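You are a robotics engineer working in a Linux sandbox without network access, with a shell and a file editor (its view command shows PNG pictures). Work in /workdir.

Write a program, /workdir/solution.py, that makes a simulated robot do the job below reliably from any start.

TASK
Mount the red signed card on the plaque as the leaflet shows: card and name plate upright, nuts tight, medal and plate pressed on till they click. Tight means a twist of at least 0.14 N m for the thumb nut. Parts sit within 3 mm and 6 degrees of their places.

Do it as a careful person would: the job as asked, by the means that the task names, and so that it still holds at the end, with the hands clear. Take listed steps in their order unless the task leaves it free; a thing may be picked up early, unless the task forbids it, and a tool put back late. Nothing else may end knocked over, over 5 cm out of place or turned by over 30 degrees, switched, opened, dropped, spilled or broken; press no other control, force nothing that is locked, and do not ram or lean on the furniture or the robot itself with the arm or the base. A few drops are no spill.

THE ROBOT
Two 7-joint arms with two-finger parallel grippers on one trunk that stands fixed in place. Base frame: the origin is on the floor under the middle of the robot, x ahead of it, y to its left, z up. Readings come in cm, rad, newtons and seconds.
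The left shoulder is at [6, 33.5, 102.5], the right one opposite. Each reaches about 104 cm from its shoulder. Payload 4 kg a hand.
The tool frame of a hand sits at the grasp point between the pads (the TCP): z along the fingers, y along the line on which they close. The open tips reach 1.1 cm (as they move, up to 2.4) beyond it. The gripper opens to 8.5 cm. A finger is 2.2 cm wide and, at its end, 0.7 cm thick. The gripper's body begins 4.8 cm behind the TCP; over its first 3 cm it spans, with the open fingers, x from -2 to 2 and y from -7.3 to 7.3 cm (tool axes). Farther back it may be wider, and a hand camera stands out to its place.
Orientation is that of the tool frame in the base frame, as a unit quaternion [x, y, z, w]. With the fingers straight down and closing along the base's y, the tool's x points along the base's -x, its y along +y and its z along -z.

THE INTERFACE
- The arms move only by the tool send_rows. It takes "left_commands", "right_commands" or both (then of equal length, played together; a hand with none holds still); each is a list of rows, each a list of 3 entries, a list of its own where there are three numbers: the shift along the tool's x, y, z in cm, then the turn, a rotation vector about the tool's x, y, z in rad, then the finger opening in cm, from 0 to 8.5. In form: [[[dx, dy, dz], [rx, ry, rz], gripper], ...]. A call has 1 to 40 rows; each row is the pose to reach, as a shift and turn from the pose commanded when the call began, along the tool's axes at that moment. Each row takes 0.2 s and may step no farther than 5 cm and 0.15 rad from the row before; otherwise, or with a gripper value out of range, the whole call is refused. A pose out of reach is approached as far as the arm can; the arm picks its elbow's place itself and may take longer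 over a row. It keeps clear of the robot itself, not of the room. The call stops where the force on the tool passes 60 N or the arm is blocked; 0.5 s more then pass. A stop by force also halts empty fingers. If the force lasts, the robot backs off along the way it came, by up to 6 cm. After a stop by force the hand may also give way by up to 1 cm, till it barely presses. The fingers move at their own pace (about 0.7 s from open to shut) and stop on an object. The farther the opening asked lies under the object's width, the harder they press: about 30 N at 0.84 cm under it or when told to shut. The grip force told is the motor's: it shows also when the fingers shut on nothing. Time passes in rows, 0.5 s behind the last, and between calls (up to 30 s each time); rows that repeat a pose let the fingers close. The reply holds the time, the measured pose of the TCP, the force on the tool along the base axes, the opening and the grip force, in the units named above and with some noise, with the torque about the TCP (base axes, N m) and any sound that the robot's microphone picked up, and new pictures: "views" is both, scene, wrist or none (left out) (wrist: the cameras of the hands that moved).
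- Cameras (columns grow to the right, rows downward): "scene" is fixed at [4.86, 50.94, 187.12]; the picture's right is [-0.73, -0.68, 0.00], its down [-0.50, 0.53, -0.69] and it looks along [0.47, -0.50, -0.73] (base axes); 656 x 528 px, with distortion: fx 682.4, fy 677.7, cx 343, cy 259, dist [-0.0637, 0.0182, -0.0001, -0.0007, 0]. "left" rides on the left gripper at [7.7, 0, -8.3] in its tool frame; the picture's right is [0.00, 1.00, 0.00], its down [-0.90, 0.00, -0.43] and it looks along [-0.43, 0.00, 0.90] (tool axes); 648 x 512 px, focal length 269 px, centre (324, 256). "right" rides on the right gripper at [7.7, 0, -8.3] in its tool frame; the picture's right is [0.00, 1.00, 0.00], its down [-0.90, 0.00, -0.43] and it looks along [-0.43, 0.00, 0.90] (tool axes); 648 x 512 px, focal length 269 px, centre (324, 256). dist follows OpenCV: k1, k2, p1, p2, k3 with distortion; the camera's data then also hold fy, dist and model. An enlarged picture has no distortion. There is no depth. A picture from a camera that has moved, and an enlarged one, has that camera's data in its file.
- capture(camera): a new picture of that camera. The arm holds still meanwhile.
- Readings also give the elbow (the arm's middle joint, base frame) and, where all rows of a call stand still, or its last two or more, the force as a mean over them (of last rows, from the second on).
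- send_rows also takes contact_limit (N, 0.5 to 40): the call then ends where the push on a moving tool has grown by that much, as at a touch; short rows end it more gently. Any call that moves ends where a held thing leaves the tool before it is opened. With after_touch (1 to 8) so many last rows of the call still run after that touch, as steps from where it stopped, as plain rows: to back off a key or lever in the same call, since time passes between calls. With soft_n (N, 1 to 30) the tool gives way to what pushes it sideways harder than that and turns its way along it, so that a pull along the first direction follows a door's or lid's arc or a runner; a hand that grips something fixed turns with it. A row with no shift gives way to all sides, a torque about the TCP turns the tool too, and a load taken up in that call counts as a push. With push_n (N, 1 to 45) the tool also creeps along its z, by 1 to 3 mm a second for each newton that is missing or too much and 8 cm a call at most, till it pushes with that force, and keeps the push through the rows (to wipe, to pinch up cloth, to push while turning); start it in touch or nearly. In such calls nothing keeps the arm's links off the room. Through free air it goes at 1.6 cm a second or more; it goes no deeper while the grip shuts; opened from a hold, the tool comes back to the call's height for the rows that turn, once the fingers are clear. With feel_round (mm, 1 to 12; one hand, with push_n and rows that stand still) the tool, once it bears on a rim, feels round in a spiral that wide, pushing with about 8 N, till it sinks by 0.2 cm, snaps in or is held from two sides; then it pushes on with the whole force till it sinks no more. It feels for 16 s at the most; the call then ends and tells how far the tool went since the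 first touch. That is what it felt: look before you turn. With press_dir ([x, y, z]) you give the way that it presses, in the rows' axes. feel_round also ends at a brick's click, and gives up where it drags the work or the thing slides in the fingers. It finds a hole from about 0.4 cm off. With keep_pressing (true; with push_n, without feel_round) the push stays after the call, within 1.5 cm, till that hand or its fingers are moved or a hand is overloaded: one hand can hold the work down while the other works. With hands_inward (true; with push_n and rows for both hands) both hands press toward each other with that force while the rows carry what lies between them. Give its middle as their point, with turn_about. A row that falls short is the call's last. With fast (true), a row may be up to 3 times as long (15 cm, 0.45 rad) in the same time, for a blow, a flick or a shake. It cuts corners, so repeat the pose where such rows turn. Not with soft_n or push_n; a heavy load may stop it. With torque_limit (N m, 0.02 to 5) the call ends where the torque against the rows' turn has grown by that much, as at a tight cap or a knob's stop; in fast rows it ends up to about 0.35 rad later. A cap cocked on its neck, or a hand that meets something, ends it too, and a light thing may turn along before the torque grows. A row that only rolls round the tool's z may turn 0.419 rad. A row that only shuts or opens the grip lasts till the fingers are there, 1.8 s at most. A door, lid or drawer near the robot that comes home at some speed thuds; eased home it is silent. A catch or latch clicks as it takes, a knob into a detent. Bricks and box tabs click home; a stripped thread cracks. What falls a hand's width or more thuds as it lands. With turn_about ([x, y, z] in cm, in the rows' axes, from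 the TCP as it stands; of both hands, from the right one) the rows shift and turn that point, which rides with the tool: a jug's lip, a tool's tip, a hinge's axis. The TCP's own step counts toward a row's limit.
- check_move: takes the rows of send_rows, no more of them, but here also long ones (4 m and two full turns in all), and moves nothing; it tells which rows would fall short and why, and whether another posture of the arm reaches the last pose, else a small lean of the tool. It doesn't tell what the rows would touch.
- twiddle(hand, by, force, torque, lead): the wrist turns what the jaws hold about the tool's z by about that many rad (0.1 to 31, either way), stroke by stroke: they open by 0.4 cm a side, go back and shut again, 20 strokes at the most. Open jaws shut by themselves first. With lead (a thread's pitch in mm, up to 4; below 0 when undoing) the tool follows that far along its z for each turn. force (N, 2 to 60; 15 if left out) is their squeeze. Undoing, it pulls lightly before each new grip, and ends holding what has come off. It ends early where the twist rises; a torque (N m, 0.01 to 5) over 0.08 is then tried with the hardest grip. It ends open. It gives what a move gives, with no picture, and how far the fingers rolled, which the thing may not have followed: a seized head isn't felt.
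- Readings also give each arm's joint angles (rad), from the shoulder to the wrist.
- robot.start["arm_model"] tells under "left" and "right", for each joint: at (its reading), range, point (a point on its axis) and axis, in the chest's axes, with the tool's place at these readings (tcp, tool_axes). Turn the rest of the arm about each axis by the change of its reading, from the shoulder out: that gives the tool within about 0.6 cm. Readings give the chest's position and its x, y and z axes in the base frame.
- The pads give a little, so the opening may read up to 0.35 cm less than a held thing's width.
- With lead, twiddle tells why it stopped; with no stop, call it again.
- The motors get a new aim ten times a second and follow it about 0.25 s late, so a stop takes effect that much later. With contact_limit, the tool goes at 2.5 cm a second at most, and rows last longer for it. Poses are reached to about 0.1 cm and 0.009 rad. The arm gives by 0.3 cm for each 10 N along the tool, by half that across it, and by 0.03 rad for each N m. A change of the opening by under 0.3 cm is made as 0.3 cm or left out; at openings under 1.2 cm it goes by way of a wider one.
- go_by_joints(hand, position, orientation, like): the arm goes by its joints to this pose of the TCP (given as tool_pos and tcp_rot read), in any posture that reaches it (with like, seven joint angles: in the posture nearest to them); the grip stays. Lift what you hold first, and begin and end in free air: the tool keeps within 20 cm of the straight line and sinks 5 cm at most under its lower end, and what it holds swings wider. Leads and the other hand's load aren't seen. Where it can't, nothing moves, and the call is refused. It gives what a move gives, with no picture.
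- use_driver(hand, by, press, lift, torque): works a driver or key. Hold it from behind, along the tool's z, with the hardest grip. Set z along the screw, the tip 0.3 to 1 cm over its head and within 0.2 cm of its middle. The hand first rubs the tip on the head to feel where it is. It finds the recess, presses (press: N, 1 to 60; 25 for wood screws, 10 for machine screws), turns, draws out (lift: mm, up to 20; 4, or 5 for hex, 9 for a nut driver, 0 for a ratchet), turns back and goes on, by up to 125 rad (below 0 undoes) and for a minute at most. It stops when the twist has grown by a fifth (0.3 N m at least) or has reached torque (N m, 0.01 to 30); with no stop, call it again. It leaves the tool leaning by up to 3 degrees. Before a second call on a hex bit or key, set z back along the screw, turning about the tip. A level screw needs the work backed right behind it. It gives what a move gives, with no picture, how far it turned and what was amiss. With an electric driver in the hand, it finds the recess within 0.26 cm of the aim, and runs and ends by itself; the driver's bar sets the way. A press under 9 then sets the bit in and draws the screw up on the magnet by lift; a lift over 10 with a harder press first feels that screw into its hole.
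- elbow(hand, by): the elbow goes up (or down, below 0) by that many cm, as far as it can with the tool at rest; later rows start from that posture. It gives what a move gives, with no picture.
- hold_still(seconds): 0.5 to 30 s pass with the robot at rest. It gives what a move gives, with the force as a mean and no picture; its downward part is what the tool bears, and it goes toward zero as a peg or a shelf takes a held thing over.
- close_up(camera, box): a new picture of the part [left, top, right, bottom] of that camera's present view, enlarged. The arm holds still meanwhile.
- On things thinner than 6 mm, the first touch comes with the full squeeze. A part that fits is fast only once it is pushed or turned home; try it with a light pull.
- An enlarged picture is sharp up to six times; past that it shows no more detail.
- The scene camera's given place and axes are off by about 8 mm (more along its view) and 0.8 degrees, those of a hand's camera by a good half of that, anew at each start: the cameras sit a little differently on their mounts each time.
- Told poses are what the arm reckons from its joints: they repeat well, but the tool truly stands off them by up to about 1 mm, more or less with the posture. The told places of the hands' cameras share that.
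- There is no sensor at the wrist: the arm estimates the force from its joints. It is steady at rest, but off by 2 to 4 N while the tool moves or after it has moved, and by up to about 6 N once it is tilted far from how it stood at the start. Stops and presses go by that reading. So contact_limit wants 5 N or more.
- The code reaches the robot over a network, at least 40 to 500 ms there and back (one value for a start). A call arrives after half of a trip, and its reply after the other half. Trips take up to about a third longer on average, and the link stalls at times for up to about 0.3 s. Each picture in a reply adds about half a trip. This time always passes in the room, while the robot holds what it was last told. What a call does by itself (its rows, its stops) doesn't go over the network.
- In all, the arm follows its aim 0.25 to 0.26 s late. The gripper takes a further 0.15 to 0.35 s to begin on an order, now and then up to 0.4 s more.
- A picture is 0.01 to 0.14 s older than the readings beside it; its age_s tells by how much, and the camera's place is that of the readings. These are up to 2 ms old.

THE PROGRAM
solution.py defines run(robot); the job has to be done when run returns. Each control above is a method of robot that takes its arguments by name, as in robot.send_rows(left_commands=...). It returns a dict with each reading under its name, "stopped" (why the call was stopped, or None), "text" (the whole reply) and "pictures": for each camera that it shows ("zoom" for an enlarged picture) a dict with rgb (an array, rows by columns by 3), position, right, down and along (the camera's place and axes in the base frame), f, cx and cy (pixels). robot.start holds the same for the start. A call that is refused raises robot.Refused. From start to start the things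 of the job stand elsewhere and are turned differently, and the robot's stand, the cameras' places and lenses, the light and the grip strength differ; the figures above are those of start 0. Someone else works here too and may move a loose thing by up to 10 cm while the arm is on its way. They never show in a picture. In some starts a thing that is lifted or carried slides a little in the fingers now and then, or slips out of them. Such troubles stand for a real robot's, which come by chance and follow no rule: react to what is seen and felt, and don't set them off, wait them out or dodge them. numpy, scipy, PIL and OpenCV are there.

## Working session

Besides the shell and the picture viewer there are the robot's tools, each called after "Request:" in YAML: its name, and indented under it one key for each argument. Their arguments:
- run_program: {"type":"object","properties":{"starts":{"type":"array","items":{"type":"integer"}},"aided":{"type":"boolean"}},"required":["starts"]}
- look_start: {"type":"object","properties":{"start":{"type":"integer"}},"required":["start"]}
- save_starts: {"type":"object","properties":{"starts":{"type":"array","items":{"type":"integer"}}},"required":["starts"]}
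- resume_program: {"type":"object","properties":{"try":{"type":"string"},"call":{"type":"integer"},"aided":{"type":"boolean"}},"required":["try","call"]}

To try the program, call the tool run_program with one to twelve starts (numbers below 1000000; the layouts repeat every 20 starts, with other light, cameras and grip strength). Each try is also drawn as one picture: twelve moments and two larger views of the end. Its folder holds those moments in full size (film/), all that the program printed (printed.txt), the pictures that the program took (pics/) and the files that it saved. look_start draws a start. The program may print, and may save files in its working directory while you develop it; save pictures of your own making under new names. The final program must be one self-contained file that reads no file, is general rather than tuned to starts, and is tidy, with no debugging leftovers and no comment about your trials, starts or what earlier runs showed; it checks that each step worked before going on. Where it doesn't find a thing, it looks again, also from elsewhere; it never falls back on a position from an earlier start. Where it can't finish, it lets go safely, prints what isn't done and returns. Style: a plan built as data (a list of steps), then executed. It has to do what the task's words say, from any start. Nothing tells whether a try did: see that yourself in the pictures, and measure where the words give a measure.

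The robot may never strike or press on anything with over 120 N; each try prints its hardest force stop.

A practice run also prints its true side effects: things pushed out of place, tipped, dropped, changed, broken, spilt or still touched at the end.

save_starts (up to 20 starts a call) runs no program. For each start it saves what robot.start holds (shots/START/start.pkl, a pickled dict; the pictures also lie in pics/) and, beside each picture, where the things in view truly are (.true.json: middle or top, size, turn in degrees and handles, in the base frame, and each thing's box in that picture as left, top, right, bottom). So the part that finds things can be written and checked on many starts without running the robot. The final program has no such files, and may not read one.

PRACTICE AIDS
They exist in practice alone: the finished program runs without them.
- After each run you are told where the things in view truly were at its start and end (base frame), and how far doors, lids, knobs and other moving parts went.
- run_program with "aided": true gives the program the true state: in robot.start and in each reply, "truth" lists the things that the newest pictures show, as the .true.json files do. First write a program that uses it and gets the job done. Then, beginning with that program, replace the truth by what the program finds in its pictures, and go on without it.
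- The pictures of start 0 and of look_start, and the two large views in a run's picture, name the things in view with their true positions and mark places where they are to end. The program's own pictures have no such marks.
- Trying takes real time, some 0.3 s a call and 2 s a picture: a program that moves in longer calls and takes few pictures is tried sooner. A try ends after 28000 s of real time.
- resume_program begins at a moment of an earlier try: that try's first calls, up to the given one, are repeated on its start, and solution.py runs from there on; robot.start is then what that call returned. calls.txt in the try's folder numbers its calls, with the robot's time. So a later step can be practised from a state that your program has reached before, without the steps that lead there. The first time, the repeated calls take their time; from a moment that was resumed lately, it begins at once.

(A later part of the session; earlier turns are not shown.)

Request:
run_program:
  starts: [194,196,204,205,206,207,208,209,210,211,214,216]

```text
start 194: the program ran to its end; ended at 2038 s after 1018 calls; force stops 0; side effects: none; picture: runs/026_start194/film.png
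truly, at the start (base frame, cm): walnut plaque middle [36.5, 0.3, 95.3], turned -3.0 degrees; card bed middle [41.5, 19.8, 95.6], turned -90.0 degrees; signed card middle [43.7, -26.5, 95.1], turned -90.0 degrees; acrylic cover middle [41.5, 30.2, 95.3], turned -90.0 degrees; thumb nut middle [30.7, 31.7, 94.5], turned -90.0 degrees; thumb nut middle [41.4, 36.9, 93.7], turned 8.0 degrees; thumb nut middle [30.6, 13.6, 93.7], turned -21.0 degrees; thumb nut middle [45.4, 11.5, 93.7], turned 90.0 degrees; football medal middle [45.8, -35.7, 93.7], turned -49.0 degrees; name plate middle [35.0, -32.8, 93.8], turned -173.0 degrees; signed card middle [43.6, -16.1, 95.1], turned -90.0 degrees; parts rest middle [39.7, -21.4, 94.0], turned -90.0 degrees; parts rest middle [39.1, 25.0, 94.0], turned -90.0 degrees; card plaque leaflet middle [61.7, 6.7, 106.3], turned -91.0 degrees; light tent plug middle [71.8, -30.0, 106.0], turned -90.0 degrees; light tent cord middle [63.0, -40.0, 94.6]
truly, at the end (base frame, cm): walnut plaque middle [36.1, 0.9, 95.3], turned -5.0 degrees; card bed middle [32.1, 1.2, 95.8], turned 175.0 degrees; signed card middle [32.2, 1.2, 96.1], turned -5.0 degrees; acrylic cover middle [32.1, 1.3, 96.7], turned -6.0 degrees; thumb nut middle [29.4, -2.9, 97.7], turned -1.0 degrees; thumb nut middle [41.4, 36.9, 93.7], turned 8.0 degrees; thumb nut middle [30.6, 13.6, 93.7], turned -21.0 degrees; thumb nut middle [45.4, 11.5, 93.7], turned 90.0 degrees; football medal middle [45.8, -35.7, 93.7], turned -49.0 degrees; name plate middle [35.0, -32.8, 93.8], turned -173.0 degrees; parts rest middle [39.1, 25.0, 94.0], turned -90.0 degrees; light tent button middle [19.7, -63.5, 113.0], slid to -0.0 (shut 0.0, open 0.2); parts rest middle [39.9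, -21.4, 94.0], turned -90.0 degrees; signed card middle [43.9, -16.2, 95.1], turned -90.0 degrees; light tent cord middle [63.0, -40.0, 94.6]
truly, parts that move: third cabinet shallow drawer slides from 0 (shut) to 320 (open) mm: 0 at the start, 0 to 0 on the way, 0 at the end; third cabinet tool drawer slides from 0 (shut) to 320 (open) mm: 0 at the start, 0 to 0 on the way, 0 at the end; second cabinet shallow drawer slides from 0 (shut) to 320 (open) mm: 0 at the start, 0 to 0 on the way, 0 at the end; second cabinet tool drawer slides from 0 (shut) to 320 (open) mm: 0 at the start, 0 to 0 on the way, 0 at the end; light tent button slides from 0 (shut) to 2 (open) mm: -0 at the start, -0 to -0 on the way, -0 at the end
lay the red card upright in the bed: the plaque is not where it was
lay the red card upright in the bed: the red card does not sit home
lay the red card upright in the bed: the red card does not sit home
lay the red card upright in the bed: the red card does not sit home
lay the red card upright in the bed: the red card does not sit home
set the cover on the studs: the cover does not sit home
set the cover on the studs: the cover does not go into its place
set the cover on the studs: the plaque is not where it was
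screw thumb nut 1 down tight: the thumb nut has slipped out of the fingers
screw thumb nut 1 down tight: the thumb nut did not come tight
screw thumb nut 1 down tight: the thumb nut did not come tight
screw thumb nut 1 down tight: the thumb nut did not come tight
screw thumb nut 1 down tight: the thumb nut did not come tight
screw thumb nut 1 down tight: the thumb nut did not come tight
screw thumb nut 1 down tight: the thumb nut did not come tight
screw thumb nut 1 down tight: the thumb nut did not come tight
screw thumb nut 1 down tight: the thumb nut has slipped out of the fingers
Not done: screw thumb nut 1 down tight; screw thumb nut 2 down tight; screw thumb nut 3 down tight; screw thumb nut 4 down tight; press the medal on; press the name plate on, upright

start 196: the program ran to its end; ended at 1982 s after 660 calls; force stops 1, the hardest at 60 N; side effects: plaque bed on the floor; picture: runs/026_start196/film.png
truly, at the start (base frame, cm): walnut plaque middle [51.4, 3.8, 95.3], turned -93.0 degrees; card bed middle [51.5, 19.8, 95.6], turned -90.0 degrees; signed card middle [52.4, -30.5, 95.1], turned -92.0 degrees; acrylic cover middle [51.5, 30.2, 95.3], turned -90.0 degrees; thumb nut middle [46.5, 36.8, 93.7], turned -84.0 degrees; thumb nut middle [53.7, 36.8, 93.7], turned 147.0 degrees; thumb nut middle [38.3, 31.0, 94.0], turned -81.0 degrees; thumb nut middle [41.6, 17.5, 94.5], turned -90.0 degrees; football medal middle [39.6, -18.3, 94.5], turned -134.0 degrees; name plate middle [39.2, -32.9, 94.6], turned 4.0 degrees; signed card middle [52.9, -20.1, 95.1], turned -92.0 degrees; parts rest middle [48.7, -25.1, 94.0], turned -92.0 degrees; parts rest middle [49.1, 25.0, 94.0], turned -90.0 degrees; card plaque leaflet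 middle [71.0, 6.0, 106.3], turned -90.0 degrees; third cabinet shallow drawer middle [51.3, 4.3, 81.3], slid to 0.0 (shut 0.0, open 32.0)
truly, at the end (base frame, cm): walnut plaque middle [51.4, 3.8, 95.3], turned -93.0 degrees; card bed middle [36.4, 20.4, 0.6], turned -173.0 degrees; signed card middle [52.4, -30.5, 95.1], turned -92.0 degrees; acrylic cover middle [51.7, 31.3, 95.3], turned -83.0 degrees; thumb nut middle [46.5, 36.8, 93.7], turned -84.0 degrees; thumb nut middle [53.7, 36.8, 93.7], turned 147.0 degrees; thumb nut middle [38.3, 31.0, 94.0], turned -81.0 degrees; thumb nut middle [38.3, 16.3, 94.0], turned -79.0 degrees; football medal middle [39.6, -18.3, 94.5], turned -134.0 degrees; name plate middle [39.2, -32.9, 94.6], turned 4.0 degrees; parts rest middle [48.7, -25.1, 94.0], turned -92.0 degrees; parts rest middle [49.1, 25.0, 94.0], turned -90.0 degrees; signed card middle [52.9, -20.1, 95.1], turned -92.0 degrees
truly, parts that move: third cabinet shallow drawer slides from 0 (shut) to 320 (open) mm: 0 at the start, 0 to 0 on the way, 0 at the end; light tent button slides from 0 (shut) to 2 (open) mm: -0 at the start, -0 to -0 on the way, -0 at the end; second cabinet shallow drawer slides from 0 (shut) to 320 (open) mm: 0 at the start, 0 to 0 on the way, 0 at the end; third cabinet tool drawer slides from 0 (shut) to 320 (open) mm: 0 at the start, 0 to 0 on the way, 0 at the end
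set the card bed on the studs: the left arm refused: it found no way there; nothing moved
set the card bed on the studs: the card bed could not be brought to its place
set the card bed on the studs: the card bed is not to be seen
Not done: set the card bed on the studs; lay the red card upright in the bed; set the cover on the studs; screw thumb nut 1 down tight; screw thumb nut 2 down tight; screw thumb nut 3 down tight; screw thumb nut 4 down tight; press the medal on; press the name plate on, upright

start 204: the program ran to its end; ended at 1563 s after 503 calls; force stops 0; side effects: none; picture: runs/026_start204/film.png
truly, at the start (base frame, cm): walnut plaque middle [43.7, 5.6, 95.3], turned -86.0 degrees; card bed middle [46.5, 24.8, 95.6], turned -90.0 degrees; signed card middle [47.9, -21.1, 95.1], turned -91.0 degrees; acrylic cover middle [46.5, 35.2, 95.3], turned -90.0 degrees; thumb nut middle [46.9, 41.9, 93.7], turned -8.0 degrees; thumb nut middle [35.8, 18.3, 93.7], turned -81.0 degrees; thumb nut middle [33.1, 25.2, 93.7], turned 167.0 degrees; thumb nut middle [33.1, 41.3, 93.7], turned 83.0 degrees; football medal middle [38.1, -29.1, 93.7], turned 2.0 degrees; name plate middle [38.3, -16.1, 94.5], turned -21.0 degrees; signed card middle [48.0, -10.7, 95.1], turned -91.0 degrees; parts rest middle [44.1, 30.0, 94.0], turned -90.0 degrees; parts rest middle [44.0, -15.8, 94.0], turned -91.0 degrees; card plaque leaflet middle [66.2, 12.2, 106.3], turned -89.0 degrees; third cabinet shallow drawer middle [46.3, 9.3, 81.3], slid to 0.0 (shut 0.0, open 32.0); light tent plug middle [76.8, -25.0, 106.0], turned -90.0 degrees
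truly, at the end (base frame, cm): walnut plaque middle [43.5, 5.7, 95.3], turned -85.0 degrees; card bed middle [43.2, 9.7, 95.8], turned -86.0 degrees; signed card middle [43.2, 9.7, 96.1], turned -86.0 degrees; acrylic cover middle [43.2, 9.6, 96.7], turned -85.0 degrees; thumb nut middle [48.7, 12.4, 97.6], turned -161.0 degrees; thumb nut middle [49.0, 7.8, 97.6], turned -27.0 degrees; thumb nut middle [37.7, 6.9, 97.6], turned 108.0 degrees; thumb nut middle [37.3, 11.5, 97.6], turned 69.0 degrees; football medal middle [47.5, 1.0, 95.3], turned 95.0 degrees; name plate middle [40.3, 0.4, 95.3], turned -85.0 degrees; parts rest middle [44.1, 30.0, 94.0], turned -90.0 degrees; parts rest middle [44.0, -15.8, 94.0], turned -91.0 degrees; signed card middle [48.0, -10.7, 95.1], turned -91.0 degrees
truly, parts that move: third cabinet shallow drawer slides from 0 (shut) to 320 (open) mm: 0 at the start, 0 to 0 on the way, 0 at the end; third cabinet tool drawer slides from 0 (shut) to 320 (open) mm: 0 at the start, 0 to 0 on the way, 0 at the end; second cabinet shallow drawer slides from 0 (shut) to 320 (open) mm: 0 at the start, 0 to 0 on the way, 0 at the end; second cabinet tool drawer slides from 0 (shut) to 320 (open) mm: 0 at the start, 0 to 0 on the way, 0 at the end; third cabinet lowest drawer slides from 0 (shut) to 320 (open) mm: 0 at the start, 0 to 0 on the way, 0 at the end
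lay the red card upright in the bed: the red card has slipped out of the fingers
screw thumb nut 2 down tight: the thumb nut does not sit home
screw thumb nut 2 down tight: the thumb nut does not sit home
The card is mounted.

start 205: the program ran to its end; ended at 1670 s after 461 calls; force stops 0; side effects: none; picture: runs/026_start205/film.png
truly, at the start (base frame, cm): walnut plaque middle [44.8, 7.1, 95.3], turned -89.0 degrees; card bed middle [46.5, 24.8, 95.6], turned -90.0 degrees; signed card middle [47.1, -22.6, 95.1], turned -87.0 degrees; acrylic cover middle [46.5, 35.2, 95.3], turned -90.0 degrees; thumb nut middle [35.8, 38.7, 94.5], turned 74.0 degrees; thumb nut middle [46.1, 41.7, 93.7], turned -109.0 degrees; thumb nut middle [33.7, 26.6, 93.8], turned -28.0 degrees; thumb nut middle [36.6, 22.5, 94.5], turned -90.0 degrees; football medal middle [57.1, -22.2, 93.7], turned 173.0 degrees; name plate middle [33.7, -20.0, 94.5], turned -166.0 degrees; parts rest middle [44.1, 30.0, 94.0], turned -90.0 degrees; signed card middle [46.5, -12.2, 95.1], turned -87.0 degrees; parts rest middle [42.8, -17.6, 94.0], turned -87.0 degrees; card plaque leaflet middle [66.1, 9.8, 106.3], turned -89.0 degrees; third cabinet shallow drawer middle [46.3, 9.3, 81.3], slid to 0.0 (shut 0.0, open 32.0); light tent plug middle [76.8, -25.0, 106.0], turned -90.0 degrees
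truly, at the end (base frame, cm): walnut plaque middle [44.7, 7.1, 95.3], turned -89.0 degrees; card bed middle [44.6, 11.2, 95.8], turned -89.0 degrees; signed card middle [44.7, 11.2, 96.1], turned -89.0 degrees; acrylic cover middle [44.7, 11.2, 96.7], turned -89.0 degrees; thumb nut middle [38.9, 13.3, 97.6], turned 16.0 degrees; thumb nut middle [50.3, 13.5, 97.6], turned 100.0 degrees; thumb nut middle [39.0, 8.7, 97.6], turned -77.0 degrees; thumb nut middle [50.4, 8.9, 97.6], turned -117.0 degrees; football medal middle [48.4, 2.2, 95.3], turned -88.0 degrees; name plate middle [41.2, 2.1, 95.3], turned -88.0 degrees; parts rest middle [44.1, 30.0, 94.0], turned -90.0 degrees; parts rest middle [42.8, -17.6, 94.0], turned -87.0 degrees; signed card middle [46.5, -12.2, 95.1], turned -87.0 degrees
truly, parts that move: third cabinet shallow drawer slides from 0 (shut) to 320 (open) mm: 0 at the start, 0 to 0 on the way, 0 at the end; third cabinet tool drawer slides from 0 (shut) to 320 (open) mm: 0 at the start, 0 to 0 on the way, 0 at the end; second cabinet shallow drawer slides from 0 (shut) to 320 (open) mm: 0 at the start, 0 to 0 on the way, 0 at the end; second cabinet tool drawer slides from 0 (shut) to 320 (open) mm: 0 at the start, 0 to 0 on the way, 0 at the end; third cabinet lowest drawer slides from 0 (shut) to 320 (open) mm: 0 at the start, 0 to 0 on the way, 0 at the end
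screw thumb nut 1 down tight: the thumb nut is not where it was
The card is mounted.

start 206: the program ran to its end; ended at 1376 s after 422 calls; force stops 0; side effects: none; picture: runs/026_start206/film.png
truly, at the start (base frame, cm): walnut plaque middle [44.1, -3.7, 95.3], turned -91.0 degrees; card bed middle [47.0, 17.1, 95.6], turned -89.0 degrees; signed card middle [49.0, -30.2, 95.1], turned -90.0 degrees; acrylic cover middle [46.7, 27.5, 95.3], turned -89.0 degrees; thumb nut middle [33.3, 29.3, 93.7], turned -80.0 degrees; thumb nut middle [36.9, 24.5, 94.5], turned -89.0 degrees; thumb nut middle [37.0, 19.5, 94.5], turned -89.0 degrees; thumb nut middle [37.1, 14.5, 94.5], turned -89.0 degrees; football medal middle [52.9, -37.6, 93.7], turned -115.0 degrees; name plate middle [43.7, -39.5, 93.7], turned -82.0 degrees; parts rest middle [44.4, 22.2, 94.0], turned -89.0 degrees; signed card middle [49.1, -19.8, 95.1], turned -90.0 degrees; parts rest middle [45.1, -25.0, 94.0], turned -90.0 degrees; card plaque leaflet middle [67.0, 3.3, 106.3], turned -90.0 degrees; third cabinet shallow drawer middle [46.3, -0.7, 81.3], slid to 0.0 (shut 0.0, open 32.0)
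truly, at the end (base frame, cm): walnut plaque middle [44.0, -3.7, 95.3], turned -91.0 degrees; card bed middle [44.1, 0.3, 95.8], turned -91.0 degrees; signed card middle [44.1, 0.3, 96.1], turned -91.0 degrees; acrylic cover middle [44.1, 0.3, 96.7], turned -91.0 degrees; thumb nut middle [38.3, -1.9, 97.6], turned -153.0 degrees; thumb nut middle [38.4, 2.7, 97.6], turned -119.0 degrees; thumb nut middle [49.7, -2.1, 97.6], turned -120.0 degrees; thumb nut middle [49.8, 2.5, 97.6], turned -100.0 degrees; football medal middle [47.5, -8.8, 95.3], turned -91.0 degrees; name plate middle [40.3, -8.7, 95.3], turned -91.0 degrees; parts rest middle [45.1, -25.0, 94.0], turned -90.0 degrees; parts rest middle [44.4, 22.2, 94.0], turned -89.0 degrees; signed card middle [49.1, -19.8, 95.1], turned -90.0 degrees; light tent button middle [24.7, -68.5, 113.0], slid to -0.0 (shut 0.0, open 0.2)
truly, parts that move: third cabinet shallow drawer slides from 0 (shut) to 320 (open) mm: 0 at the start, 0 to 0 on the way, 0 at the end; light tent button slides from 0 (shut) to 2 (open) mm: -0 at the start, -0 to -0 on the way, -0 at the end; second cabinet shallow drawer slides from 0 (shut) to 320 (open) mm: 0 at the start, 0 to 0 on the way, 0 at the end; third cabinet tool drawer slides from 0 (shut) to 320 (open) mm: 0 at the start, 0 to 0 on the way, 0 at the end; second cabinet tool drawer slides from 0 (shut) to 320 (open) mm: 0 at the start, 0 to 0 on the way, 0 at the end
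The card is mounted.

start 207: the program ran to its end; ended at 1786 s after 599 calls; force stops 1, the hardest at 62 N; side effects: none; picture: runs/026_start207/film.png
truly, at the start (base frame, cm): walnut plaque middle [50.4, 6.9, 95.3], turned -92.0 degrees; card bed middle [51.5, 24.8, 95.6], turned -90.0 degrees; signed card middle [53.1, -25.5, 95.1], turned -89.0 degrees; acrylic cover middle [51.5, 35.2, 95.3], turned -90.0 degrees; thumb nut middle [39.2, 41.6, 93.7], turned 171.0 degrees; thumb nut middle [41.6, 27.5, 94.5], turned -90.0 degrees; thumb nut middle [42.3, 20.5, 94.5], turned 74.0 degrees; football medal middle [39.2, -31.9, 93.8], turned -135.0 degrees; name plate middle [38.7, -23.5, 94.3], turned 6.0 degrees; signed card middle [52.9, -15.1, 95.1], turned -89.0 degrees; parts rest middle [49.0, -20.4, 94.0], turned -89.0 degrees; parts rest middle [49.1, 30.0, 94.0], turned -90.0 degrees; card plaque leaflet middle [70.6, 9.8, 106.3], turned -89.0 degrees; third cabinet shallow drawer middle [51.3, 9.3, 81.3], slid to 0.0 (shut 0.0, open 32.0)
truly, at the end (base frame, cm): walnut plaque middle [50.2, 6.7, 95.3], turned -92.0 degrees; card bed middle [50.4, 10.7, 95.8], turned 88.0 degrees; signed card middle [50.4, 10.7, 96.1], turned -92.0 degrees; acrylic cover middle [50.4, 10.7, 96.7], turned -92.0 degrees; thumb nut middle [56.0, 8.3, 97.6], turned 102.0 degrees; thumb nut middle [44.6, 8.6, 97.6], turned 10.0 degrees; thumb nut middle [44.7, 13.2, 97.6], turned -166.0 degrees; thumb nut middle [56.1, 12.9, 97.6], turned 10.0 degrees; football medal middle [53.7, 1.6, 95.3], turned -91.0 degrees; name plate middle [46.5, 1.8, 95.3], turned -92.0 degrees; parts rest middle [49.1, 30.0, 94.0], turned -90.0 degrees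; parts rest middle [49.0, -20.4, 94.0], turned -89.0 degrees; signed card middle [52.9, -15.1, 95.1], turned -89.0 degrees
truly, parts that move: third cabinet shallow drawer slides from 0 (shut) to 320 (open) mm: 0 at the start, 0 to 0 on the way, 0 at the end; third cabinet tool drawer slides from 0 (shut) to 320 (open) mm: 0 at the start, 0 to 0 on the way, 0 at the end; second cabinet shallow drawer slides from 0 (shut) to 320 (open) mm: 0 at the start, 0 to 0 on the way, 0 at the end; second cabinet tool drawer slides from 0 (shut) to 320 (open) mm: 0 at the start, 0 to 0 on the way, 0 at the end; third cabinet lowest drawer slides from 0 (shut) to 320 (open) mm: 0 at the start, 0 to 0 on the way, 0 at the end; second cabinet lowest drawer slides from 0 (shut) to 320 (open) mm: 0 at the start, 0 to 0 on the way, 0 at the end
set the card bed on the studs: the card bed has slipped out of the fingers
screw thumb nut 1 down tight: the thumb nut has slipped out of the fingers
screw thumb nut 2 down tight: the thumb nut is not where it was
screw thumb nut 3 down tight: the thumb nut has slipped out of the fingers
The card is mounted.

start 208: the program ran to its end; ended at 1871 s after 628 calls; force stops 0; side effects: none; picture: runs/026_start208/film.png
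truly, at the start (base frame, cm): walnut plaque middle [40.2, -3.0, 95.3], turned -96.0 degrees; card bed middle [41.7, 14.6, 95.6], turned -89.0 degrees; signed card middle [43.1, -31.2, 95.1], turned -90.0 degrees; acrylic cover middle [41.6, 25.0, 95.3], turned -89.0 degrees; thumb nut middle [41.1, 31.8, 93.7], turned 166.0 degrees; thumb nut middle [31.8, 22.2, 94.5], turned -89.0 degrees; thumb nut middle [28.2, 17.8, 94.0], turned -89.0 degrees; thumb nut middle [31.9, 12.2, 94.5], turned -89.0 degrees; football medal middle [31.1, -39.5, 93.7], turned 61.0 degrees; name plate middle [52.7, -25.1, 93.7], turned 100.0 degrees; signed card middle [43.1, -20.8, 95.1], turned -90.0 degrees; parts rest middle [39.1, -26.0, 94.0], turned -90.0 degrees; parts rest middle [39.3, 19.7, 94.0], turned -89.0 degrees; card plaque leaflet middle [61.0, 0.9, 106.3], turned -90.0 degrees; light tent plug middle [71.8, -35.0, 106.0], turned -90.0 degrees; third cabinet shallow drawer middle [41.3, -0.7, 81.3], slid to 0.0 (shut 0.0, open 32.0)
truly, at the end (base frame, cm): walnut plaque middle [40.2, -3.1, 95.3], turned -96.0 degrees; card bed middle [40.7, 0.9, 95.8], turned -96.0 degrees; signed card middle [40.7, 0.9, 96.1], turned -96.0 degrees; acrylic cover middle [40.6, 0.9, 96.7], turned -96.0 degrees; thumb nut middle [46.5, 2.6, 97.6], turned -168.0 degrees; thumb nut middle [35.2, 3.8, 97.6], turned -129.0 degrees; thumb nut middle [34.7, -0.8, 97.6], turned -44.0 degrees; thumb nut middle [46.0, -2.0, 97.6], turned -98.0 degrees; football medal middle [43.2, -8.4, 95.3], turned 84.0 degrees; name plate middle [36.0, -7.6, 95.3], turned -96.0 degrees; parts rest middle [39.1, -26.0, 94.0], turned -90.0 degrees; parts rest middle [39.3, 19.7, 94.0], turned -89.0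 degrees; signed card middle [43.1, -20.8, 95.1], turned -90.0 degrees
truly, parts that move: third cabinet shallow drawer slides from 0 (shut) to 320 (open) mm: 0 at the start, 0 to 0 on the way, 0 at the end; third cabinet tool drawer slides from 0 (shut) to 320 (open) mm: 0 at the start, 0 to 0 on the way, 0 at the end; second cabinet shallow drawer slides from 0 (shut) to 320 (open) mm: 0 at the start, 0 to 0 on the way, 0 at the end; second cabinet tool drawer slides from 0 (shut) to 320 (open) mm: 0 at the start, 0 to 0 on the way, 0 at the end; third cabinet lowest drawer slides from 0 (shut) to 320 (open) mm: 0 at the start, 0 to 0 on the way, 0 at the end
set the cover on the studs: the cover has slipped out of the fingers
screw thumb nut 4 down tight: the thumb nut has slipped out of the fingers
press the name plate on, upright: the name plate has slipped out of the fingers
The card is mounted.

start 209: the program ran to its end; ended at 1495 s after 449 calls; force stops 0; side effects: none; picture: runs/026_start209/film.png
truly, at the start (base frame, cm): walnut plaque middle [48.5, -13.7, 95.3], turned -91.0 degrees; card bed middle [51.5, 4.8, 95.6], turned -90.0 degrees; signed card middle [52.4, -40.8, 95.1], turned -95.0 degrees; acrylic cover middle [51.5, 15.2, 95.3], turned -90.0 degrees; thumb nut middle [42.1, 1.8, 94.5], turned 127.0 degrees; thumb nut middle [40.8, 8.1, 94.5], turned 21.0 degrees; thumb nut middle [55.0, -1.4, 93.7], turned 164.0 degrees; thumb nut middle [58.0, 21.8, 93.7], turned -45.0 degrees; football medal middle [44.3, -50.6, 93.7], turned 0.0 degrees; name plate middle [43.8, -34.2, 94.5], turned -16.0 degrees; parts rest middle [49.1, 10.0, 94.0], turned -90.0 degrees; parts rest middle [48.9, -35.2, 94.0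], turned -95.0 degrees; signed card middle [53.4, -30.4, 95.1], turned -95.0 degrees; card plaque leaflet middle [71.0, -9.0, 106.3], turned -90.0 degrees; third cabinet shallow drawer middle [51.3, -10.7, 81.3], slid to 0.0 (shut 0.0, open 32.0)
truly, at the end (base frame, cm): walnut plaque middle [48.3, -13.8, 95.3], turned -91.0 degrees; card bed middle [48.4, -9.8, 95.8], turned -91.0 degrees; signed card middle [48.5, -9.8, 96.1], turned -91.0 degrees; acrylic cover middle [48.4, -9.8, 96.7], turned -91.0 degrees; thumb nut middle [54.1, -12.2, 97.6], turned 76.0 degrees; thumb nut middle [42.7, -7.4, 97.6], turned -38.0 degrees; thumb nut middle [42.7, -12.0, 97.6], turned 75.0 degrees; thumb nut middle [54.1, -7.6, 97.6], turned -10.0 degrees; football medal middle [51.9, -18.9, 95.3], turned 89.0 degrees; name plate middle [44.7, -18.8, 95.3], turned -90.0 degrees; parts rest middle [48.9, -35.2, 94.0], turned -95.0 degrees; signed card middle [53.4, -30.4, 95.1], turned -95.0 degrees; parts rest middle [49.1, 10.0, 94.0], turned -90.0 degrees
truly, parts that move: third cabinet shallow drawer slides from 0 (shut) to 320 (open) mm: 0 at the start, 0 to 0 on the way, 0 at the end; third cabinet tool drawer slides from 0 (shut) to 320 (open) mm: 0 at the start, 0 to 0 on the way, 0 at the end; light tent button slides from 0 (shut) to 2 (open) mm: -0 at the start, -0 to -0 on the way, -0 at the end; second cabinet shallow drawer slides from 0 (shut) to 320 (open) mm: 0 at the start, 0 to 0 on the way, 0 at the end; second cabinet tool drawer slides from 0 (shut) to 320 (open) mm: 0 at the start, 0 to 0 on the way, 0 at the end; third cabinet lowest drawer slides from 0 (shut) to 320 (open) mm: 0 at the start, 0 to 0 on the way, 0 at the end
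The card is mounted.

start 210: the program ran to its end; ended at 1505 s after 484 calls; force stops 0; side effects: none; picture: runs/026_start210/film.png
truly, at the start (base frame, cm): walnut plaque middle [55.3, 6.0, 95.3], turned 95.0 degrees; card bed middle [56.4, 23.6, 95.6], turned -86.0 degrees; signed card middle [56.7, -23.1, 95.1], turned -88.0 degrees; acrylic cover middle [55.7, 33.9, 95.3], turned -86.0 degrees; thumb nut middle [63.6, 41.7, 93.7], turned -75.0 degrees; thumb nut middle [42.6, 31.4, 94.0], turned -75.0 degrees; thumb nut middle [46.3, 25.6, 94.5], turned -86.0 degrees; thumb nut middle [46.6, 20.6, 94.5], turned -86.0 degrees; football medal middle [66.6, -20.9, 93.7], turned -35.0 degrees; parts rest middle [53.6, 28.6, 94.0], turned -86.0 degrees; parts rest middle [52.5, -18.0, 94.0], turned -88.0 degrees; signed card middle [56.4, -12.7, 95.1], turned -88.0 degrees; card plaque leaflet middle [76.0, 11.0, 106.3], turned -90.0 degrees; third cabinet shallow drawer middle [56.3, 9.3, 81.3], slid to 0.0 (shut 0.0, open 32.0)
truly, at the end (base frame, cm): walnut plaque middle [55.3, 5.9, 95.3], turned 95.0 degrees; card bed middle [55.8, 2.0, 95.8], turned -85.0 degrees; signed card middle [55.8, 2.0, 96.1], turned 96.0 degrees; acrylic cover middle [55.8, 1.9, 96.7], turned -85.0 degrees; thumb nut middle [50.2, -0.9, 97.6], turned -164.0 degrees; thumb nut middle [61.2, 4.8, 97.6], turned -26.0 degrees; thumb nut middle [61.6, 0.2, 97.6], turned -109.0 degrees; thumb nut middle [49.8, 3.7, 97.6], turned -81.0 degrees; football medal middle [51.3, 10.6, 95.3], turned -83.0 degrees; name plate middle [58.4, 11.3, 95.3], turned 95.0 degrees; light tent button middle [34.7, -58.5, 113.0], slid to -0.0 (shut 0.0, open 0.2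); parts rest middle [53.6, 28.6, 94.0], turned -86.0 degrees; parts rest middle [52.5, -18.0, 94.0], turned -88.0 degrees; signed card middle [56.4, -12.7, 95.1], turned -88.0 degrees
truly, parts that move: third cabinet shallow drawer slides from 0 (shut) to 320 (open) mm: 0 at the start, 0 to 0 on the way, 0 at the end; light tent button slides from 0 (shut) to 2 (open) mm: -0 at the start, -0 to -0 on the way, -0 at the end; third cabinet tool drawer slides from 0 (shut) to 320 (open) mm: 0 at the start, 0 to 0 on the way, 0 at the end; second cabinet shallow drawer slides from 0 (shut) to 320 (open) mm: 0 at the start, 0 to 0 on the way, 0 at the end; third cabinet lowest drawer slides from 0 (shut) to 320 (open) mm: 0 at the start, 0 to 0 on the way, 0 at the end; second cabinet tool drawer slides from 0 (shut) to 320 (open) mm: 0 at the start, 0 to 0 on the way, 0 at the end
screw thumb nut 2 down tight: the thumb nut is not where it was
The card is mounted.

start 211: the program ran to its end; ended at 1430 s after 425 calls; force stops 0; side effects: none; picture: runs/026_start211/film.png
truly, at the start (base frame, cm): walnut plaque middle [45.7, 3.1, 95.3], turned -86.0 degrees; card bed middle [46.5, 19.8, 95.6], turned -90.0 degrees; signed card middle [46.4, -25.7, 95.1], turned -91.0 degrees; acrylic cover middle [46.5, 30.2, 95.3], turned -90.0 degrees; thumb nut middle [33.1, 16.6, 93.7], turned 82.0 degrees; thumb nut middle [34.8, 23.9, 94.5], turned -19.0 degrees; thumb nut middle [38.1, 36.9, 93.7], turned -121.0 degrees; football medal middle [47.2, -34.5, 93.7], turned -77.0 degrees; name plate middle [40.3, -35.3, 93.7], turned 42.0 degrees; signed card middle [46.6, -15.3, 95.1], turned -91.0 degrees; parts rest middle [42.5, -20.4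, 94.0], turned -91.0 degrees; parts rest middle [44.1, 25.0, 94.0], turned -90.0 degrees; light tent plug middle [76.8, -30.0, 106.0], turned -90.0 degrees; card plaque leaflet middle [66.0, 6.0, 106.3], turned -90.0 degrees; light tent cord middle [68.0, -40.0, 94.6]; third cabinet shallow drawer middle [46.3, 4.3, 81.3], slid to 0.0 (shut 0.0, open 32.0)
truly, at the end (base frame, cm): walnut plaque middle [45.5, 2.9, 95.3], turned -86.0 degrees; card bed middle [45.2, 6.9, 95.8], turned -86.0 degrees; signed card middle [45.2, 6.9, 96.1], turned -85.0 degrees; acrylic cover middle [45.2, 6.8, 96.7], turned -86.0 degrees; thumb nut middle [39.7, 4.2, 97.6], turned 17.0 degrees; thumb nut middle [39.4, 8.8, 97.6], turned -21.0 degrees; thumb nut middle [50.7, 9.6, 97.6], turned -95.0 degrees; thumb nut middle [51.0, 5.0, 97.6], turned 88.0 degrees; football medal middle [49.4, -1.8, 95.3], turned -86.0 degrees; name plate middle [42.2, -2.3, 95.3], turned -86.0 degrees; parts rest middle [44.1, 25.0, 94.0], turned -90.0 degrees; parts rest middle [42.5, -20.4, 94.0], turned -91.0 degrees; signed card middle [46.6, -15.3, 95.1], turned -91.0 degrees
truly, parts that move: third cabinet shallow drawer slides from 0 (shut) to 320 (open) mm: 0 at the start, 0 to 0 on the way, 0 at the end; third cabinet tool drawer slides from 0 (shut) to 320 (open) mm: 0 at the start, 0 to 0 on the way, 0 at the end; second cabinet shallow drawer slides from 0 (shut) to 320 (open) mm: 0 at the start, 0 to 0 on the way, 0 at the end; third cabinet lowest drawer slides from 0 (shut) to 320 (open) mm: 0 at the start, 0 to 0 on the way, 0 at the end; second cabinet tool drawer slides from 0 (shut) to 320 (open) mm: 0 at the start, 0 to 0 on the way, 0 at the end
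The card is mounted.

start 214: the program ran to its end; ended at 1691 s after 482 calls; force stops 0; side effects: none; picture: runs/026_start214/film.png
truly, at the start (base frame, cm): walnut plaque middle [36.5, 0.3, 95.3], turned -3.0 degrees; card bed middle [41.5, 19.8, 95.6], turned -90.0 degrees; signed card middle [43.7, -26.5, 95.1], turned -90.0 degrees; acrylic cover middle [41.5, 30.2, 95.3], turned -90.0 degrees; thumb nut middle [30.7, 31.7, 94.5], turned -90.0 degrees; thumb nut middle [41.4, 36.9, 93.7], turned 8.0 degrees; thumb nut middle [30.6, 13.6, 93.7], turned -21.0 degrees; thumb nut middle [45.4, 11.5, 93.7], turned 90.0 degrees; football medal middle [45.8, -35.7, 93.7], turned -49.0 degrees; name plate middle [35.0, -32.8, 93.8], turned -173.0 degrees; signed card middle [43.6, -16.1, 95.1], turned -90.0 degrees; parts rest middle [39.7, -21.4, 94.0], turned -90.0 degrees; parts rest middle [39.1, 25.0, 94.0], turned -90.0 degrees; card plaque leaflet middle [61.7, 6.7, 106.3], turned -91.0 degrees; light tent plug middle [71.8, -30.0, 106.0], turned -90.0 degrees; third cabinet shallow drawer middle [41.3, 4.3, 81.3], slid to 0.0 (shut 0.0, open 32.0)
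truly, at the end (base frame, cm): walnut plaque middle [36.5, 0.5, 95.3], turned -4.0 degrees; card bed middle [32.5, 0.8, 95.8], turned 176.0 degrees; signed card middle [32.5, 0.9, 96.1], turned -4.0 degrees; acrylic cover middle [32.6, 0.7, 96.7], turned 176.0 degrees; thumb nut middle [29.9, -4.8, 97.6], turned -157.0 degrees; thumb nut middle [30.6, 6.6, 97.6], turned -153.0 degrees; thumb nut middle [35.2, 6.3, 97.6], turned 16.0 degrees; thumb nut middle [34.5, -5.1, 97.6], turned 18.0 degrees; football medal middle [41.8, 3.8, 95.3], turned -4.0 degrees; name plate middle [41.3, -3.4, 95.3], turned -3.0 degrees; parts rest middle [39.1, 25.0, 94.0], turned -90.0 degrees; parts rest middle [39.7, -21.4, 94.0], turned -90.0 degrees; signed card middle [43.6, -16.1, 95.1], turned -90.0 degrees; light tent cord middle [63.0, -40.0, 94.6]
truly, parts that move: third cabinet shallow drawer slides from 0 (shut) to 320 (open) mm: 0 at the start, 0 to 0 on the way, 0 at the end; third cabinet tool drawer slides from 0 (shut) to 320 (open) mm: 0 at the start, 0 to 0 on the way, 0 at the end; second cabinet shallow drawer slides from 0 (shut) to 320 (open) mm: 0 at the start, 0 to 0 on the way, 0 at the end; second cabinet tool drawer slides from 0 (shut) to 320 (open) mm: 0 at the start, 0 to 0 on the way, 0 at the end
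press the medal on: the plaque is not where it was
The card is mounted.

start 216: the program ran to its end; ended at 1653 s after 480 calls; force stops 0; side effects: none; picture: runs/026_start216/film.png
truly, at the start (base frame, cm): walnut plaque middle [51.4, 3.8, 95.3], turned -93.0 degrees; card bed middle [51.5, 19.8, 95.6], turned -90.0 degrees; signed card middle [52.4, -30.5, 95.1], turned -92.0 degrees; acrylic cover middle [51.5, 30.2, 95.3], turned -90.0 degrees; thumb nut middle [46.5, 36.8, 93.7], turned -84.0 degrees; thumb nut middle [53.7, 36.8, 93.7], turned 147.0 degrees; thumb nut middle [38.3, 31.0, 94.0], turned -81.0 degrees; thumb nut middle [41.6, 17.5, 94.5], turned -90.0 degrees; football medal middle [39.6, -18.3, 94.5], turned -134.0 degrees; name plate middle [39.2, -32.9, 94.6], turned 4.0 degrees; signed card middle [52.9, -20.1, 95.1], turned -92.0 degrees; parts rest middle [49.1, 25.0, 94.0], turned -90.0 degrees; parts rest middle [48.7, -25.1, 94.0], turned -92.0 degrees; card plaque leaflet middle [71.0, 6.0, 106.3], turned -90.0 degrees; third cabinet shallow drawer middle [51.3, 4.3, 81.3], slid to 0.0 (shut 0.0, open 32.0)
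truly, at the end (base frame, cm): walnut plaque middle [51.4, 3.9, 95.3], turned -93.0 degrees; card bed middle [51.6, 7.8, 95.8], turned -93.0 degrees; signed card middle [51.6, 7.8, 96.1], turned -93.0 degrees; acrylic cover middle [51.6, 7.8, 96.7], turned -93.0 degrees; thumb nut middle [57.2, 5.3, 97.6], turned 150.0 degrees; thumb nut middle [57.4, 9.9, 97.6], turned 166.0 degrees; thumb nut middle [45.8, 5.9, 97.6], turned 146.0 degrees; thumb nut middle [46.0, 10.5, 97.6], turned -121.0 degrees; football medal middle [54.8, -1.3, 95.3], turned -92.0 degrees; name plate middle [47.6, -0.9, 95.3], turned -93.0 degrees; parts rest middle [48.7, -25.1, 94.0], turned -92.0 degrees; parts rest middle [49.1, 25.0, 94.0], turned -90.0 degrees; signed card middle [52.9, -20.1, 95.1], turned -92.0 degrees
truly, parts that move: third cabinet shallow drawer slides from 0 (shut) to 320 (open) mm: 0 at the start, 0 to 0 on the way, 0 at the end; third cabinet tool drawer slides from 0 (shut) to 320 (open) mm: 0 at the start, 0 to 0 on the way, 0 at the end; second cabinet shallow drawer slides from 0 (shut) to 320 (open) mm: 0 at the start, 0 to 0 on the way, 0 at the end; second cabinet tool drawer slides from 0 (shut) to 320 (open) mm: 0 at the start, 0 to 0 on the way, 0 at the end; third cabinet lowest drawer slides from 0 (shut) to 320 (open) mm: 0 at the start, 0 to 0 on the way, 0 at the end
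screw thumb nut 2 down tight: the thumb nut sits askew in the fingers
press the name plate on, upright: the name plate is not where it was
The card is mounted.
```

```bash
cd /workdir; cmp solution.py /tmp/solution_026.py && echo same; ls runs | tail -30; wc -l solution.py
```

```text
same
024_start186
024_start187
024_start188
024_start189
024_start190
024_start191
025_start192
025_start193
025_start194
025_start195
025_start196
025_start197
025_start198
025_start199
025_start200
025_start201
025_start202
025_start203
026_start194
026_start196
026_start204
026_start205
026_start206
026_start207
026_start208
026_start209
026_start210
026_start211
026_start214
026_start216
2034 solution.py
```

```bash
cd /workdir; for d in runs/026_start194* runs/026_start196*; do echo == $d; ls $d; cat $d/printed.txt | head -80; wc -l $d/calls.txt; done
```

```text
== runs/026_start194
calls.txt
film
film.png
pics
printed.txt
solution.py
lay the red card upright in the bed: the plaque is not where it was
lay the red card upright in the bed: the red card does not sit home
lay the red card upright in the bed: the red card does not sit home
lay the red card upright in the bed: the red card does not sit home
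lay the red card upright in the bed: the red card does not sit home
set the cover on the studs: the cover does not sit home
set the cover on the studs: the cover does not go into its place
set the cover on the studs: the plaque is not where it was
screw thumb nut 1 down tight: the thumb nut has slipped out of the fingers
screw thumb nut 1 down tight: the thumb nut did not come tight
screw thumb nut 1 down tight: the thumb nut did not come tight
screw thumb nut 1 down tight: the thumb nut did not come tight
screw thumb nut 1 down tight: the thumb nut did not come tight
screw thumb nut 1 down tight: the thumb nut did not come tight
screw thumb nut 1 down tight: the thumb nut did not come tight
screw thumb nut 1 down tight: the thumb nut did not come tight
screw thumb nut 1 down tight: the thumb nut has slipped out of the fingers
Not done: screw thumb nut 1 down tight; screw thumb nut 2 down tight; screw thumb nut 3 down tight; screw thumb nut 4 down tight; press the medal on; press the name plate on, upright
1018 runs/026_start194/calls.txt
== runs/026_start196
calls.txt
film
film.png
pics
printed.txt
solution.py
set the card bed on the studs: the left arm refused: it found no way there; nothing moved
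set the card bed on the studs: the card bed could not be brought to its place
set the card bed on the studs: the card bed is not to be seen
Not done: set the card bed on the studs; lay the red card upright in the bed; set the cover on the studs; screw thumb nut 1 down tight; screw thumb nut 2 down tight; screw thumb nut 3 down tight; screw thumb nut 4 down tight; press the medal on; press the name plate on, upright
659 runs/026_start196/calls.txt
```

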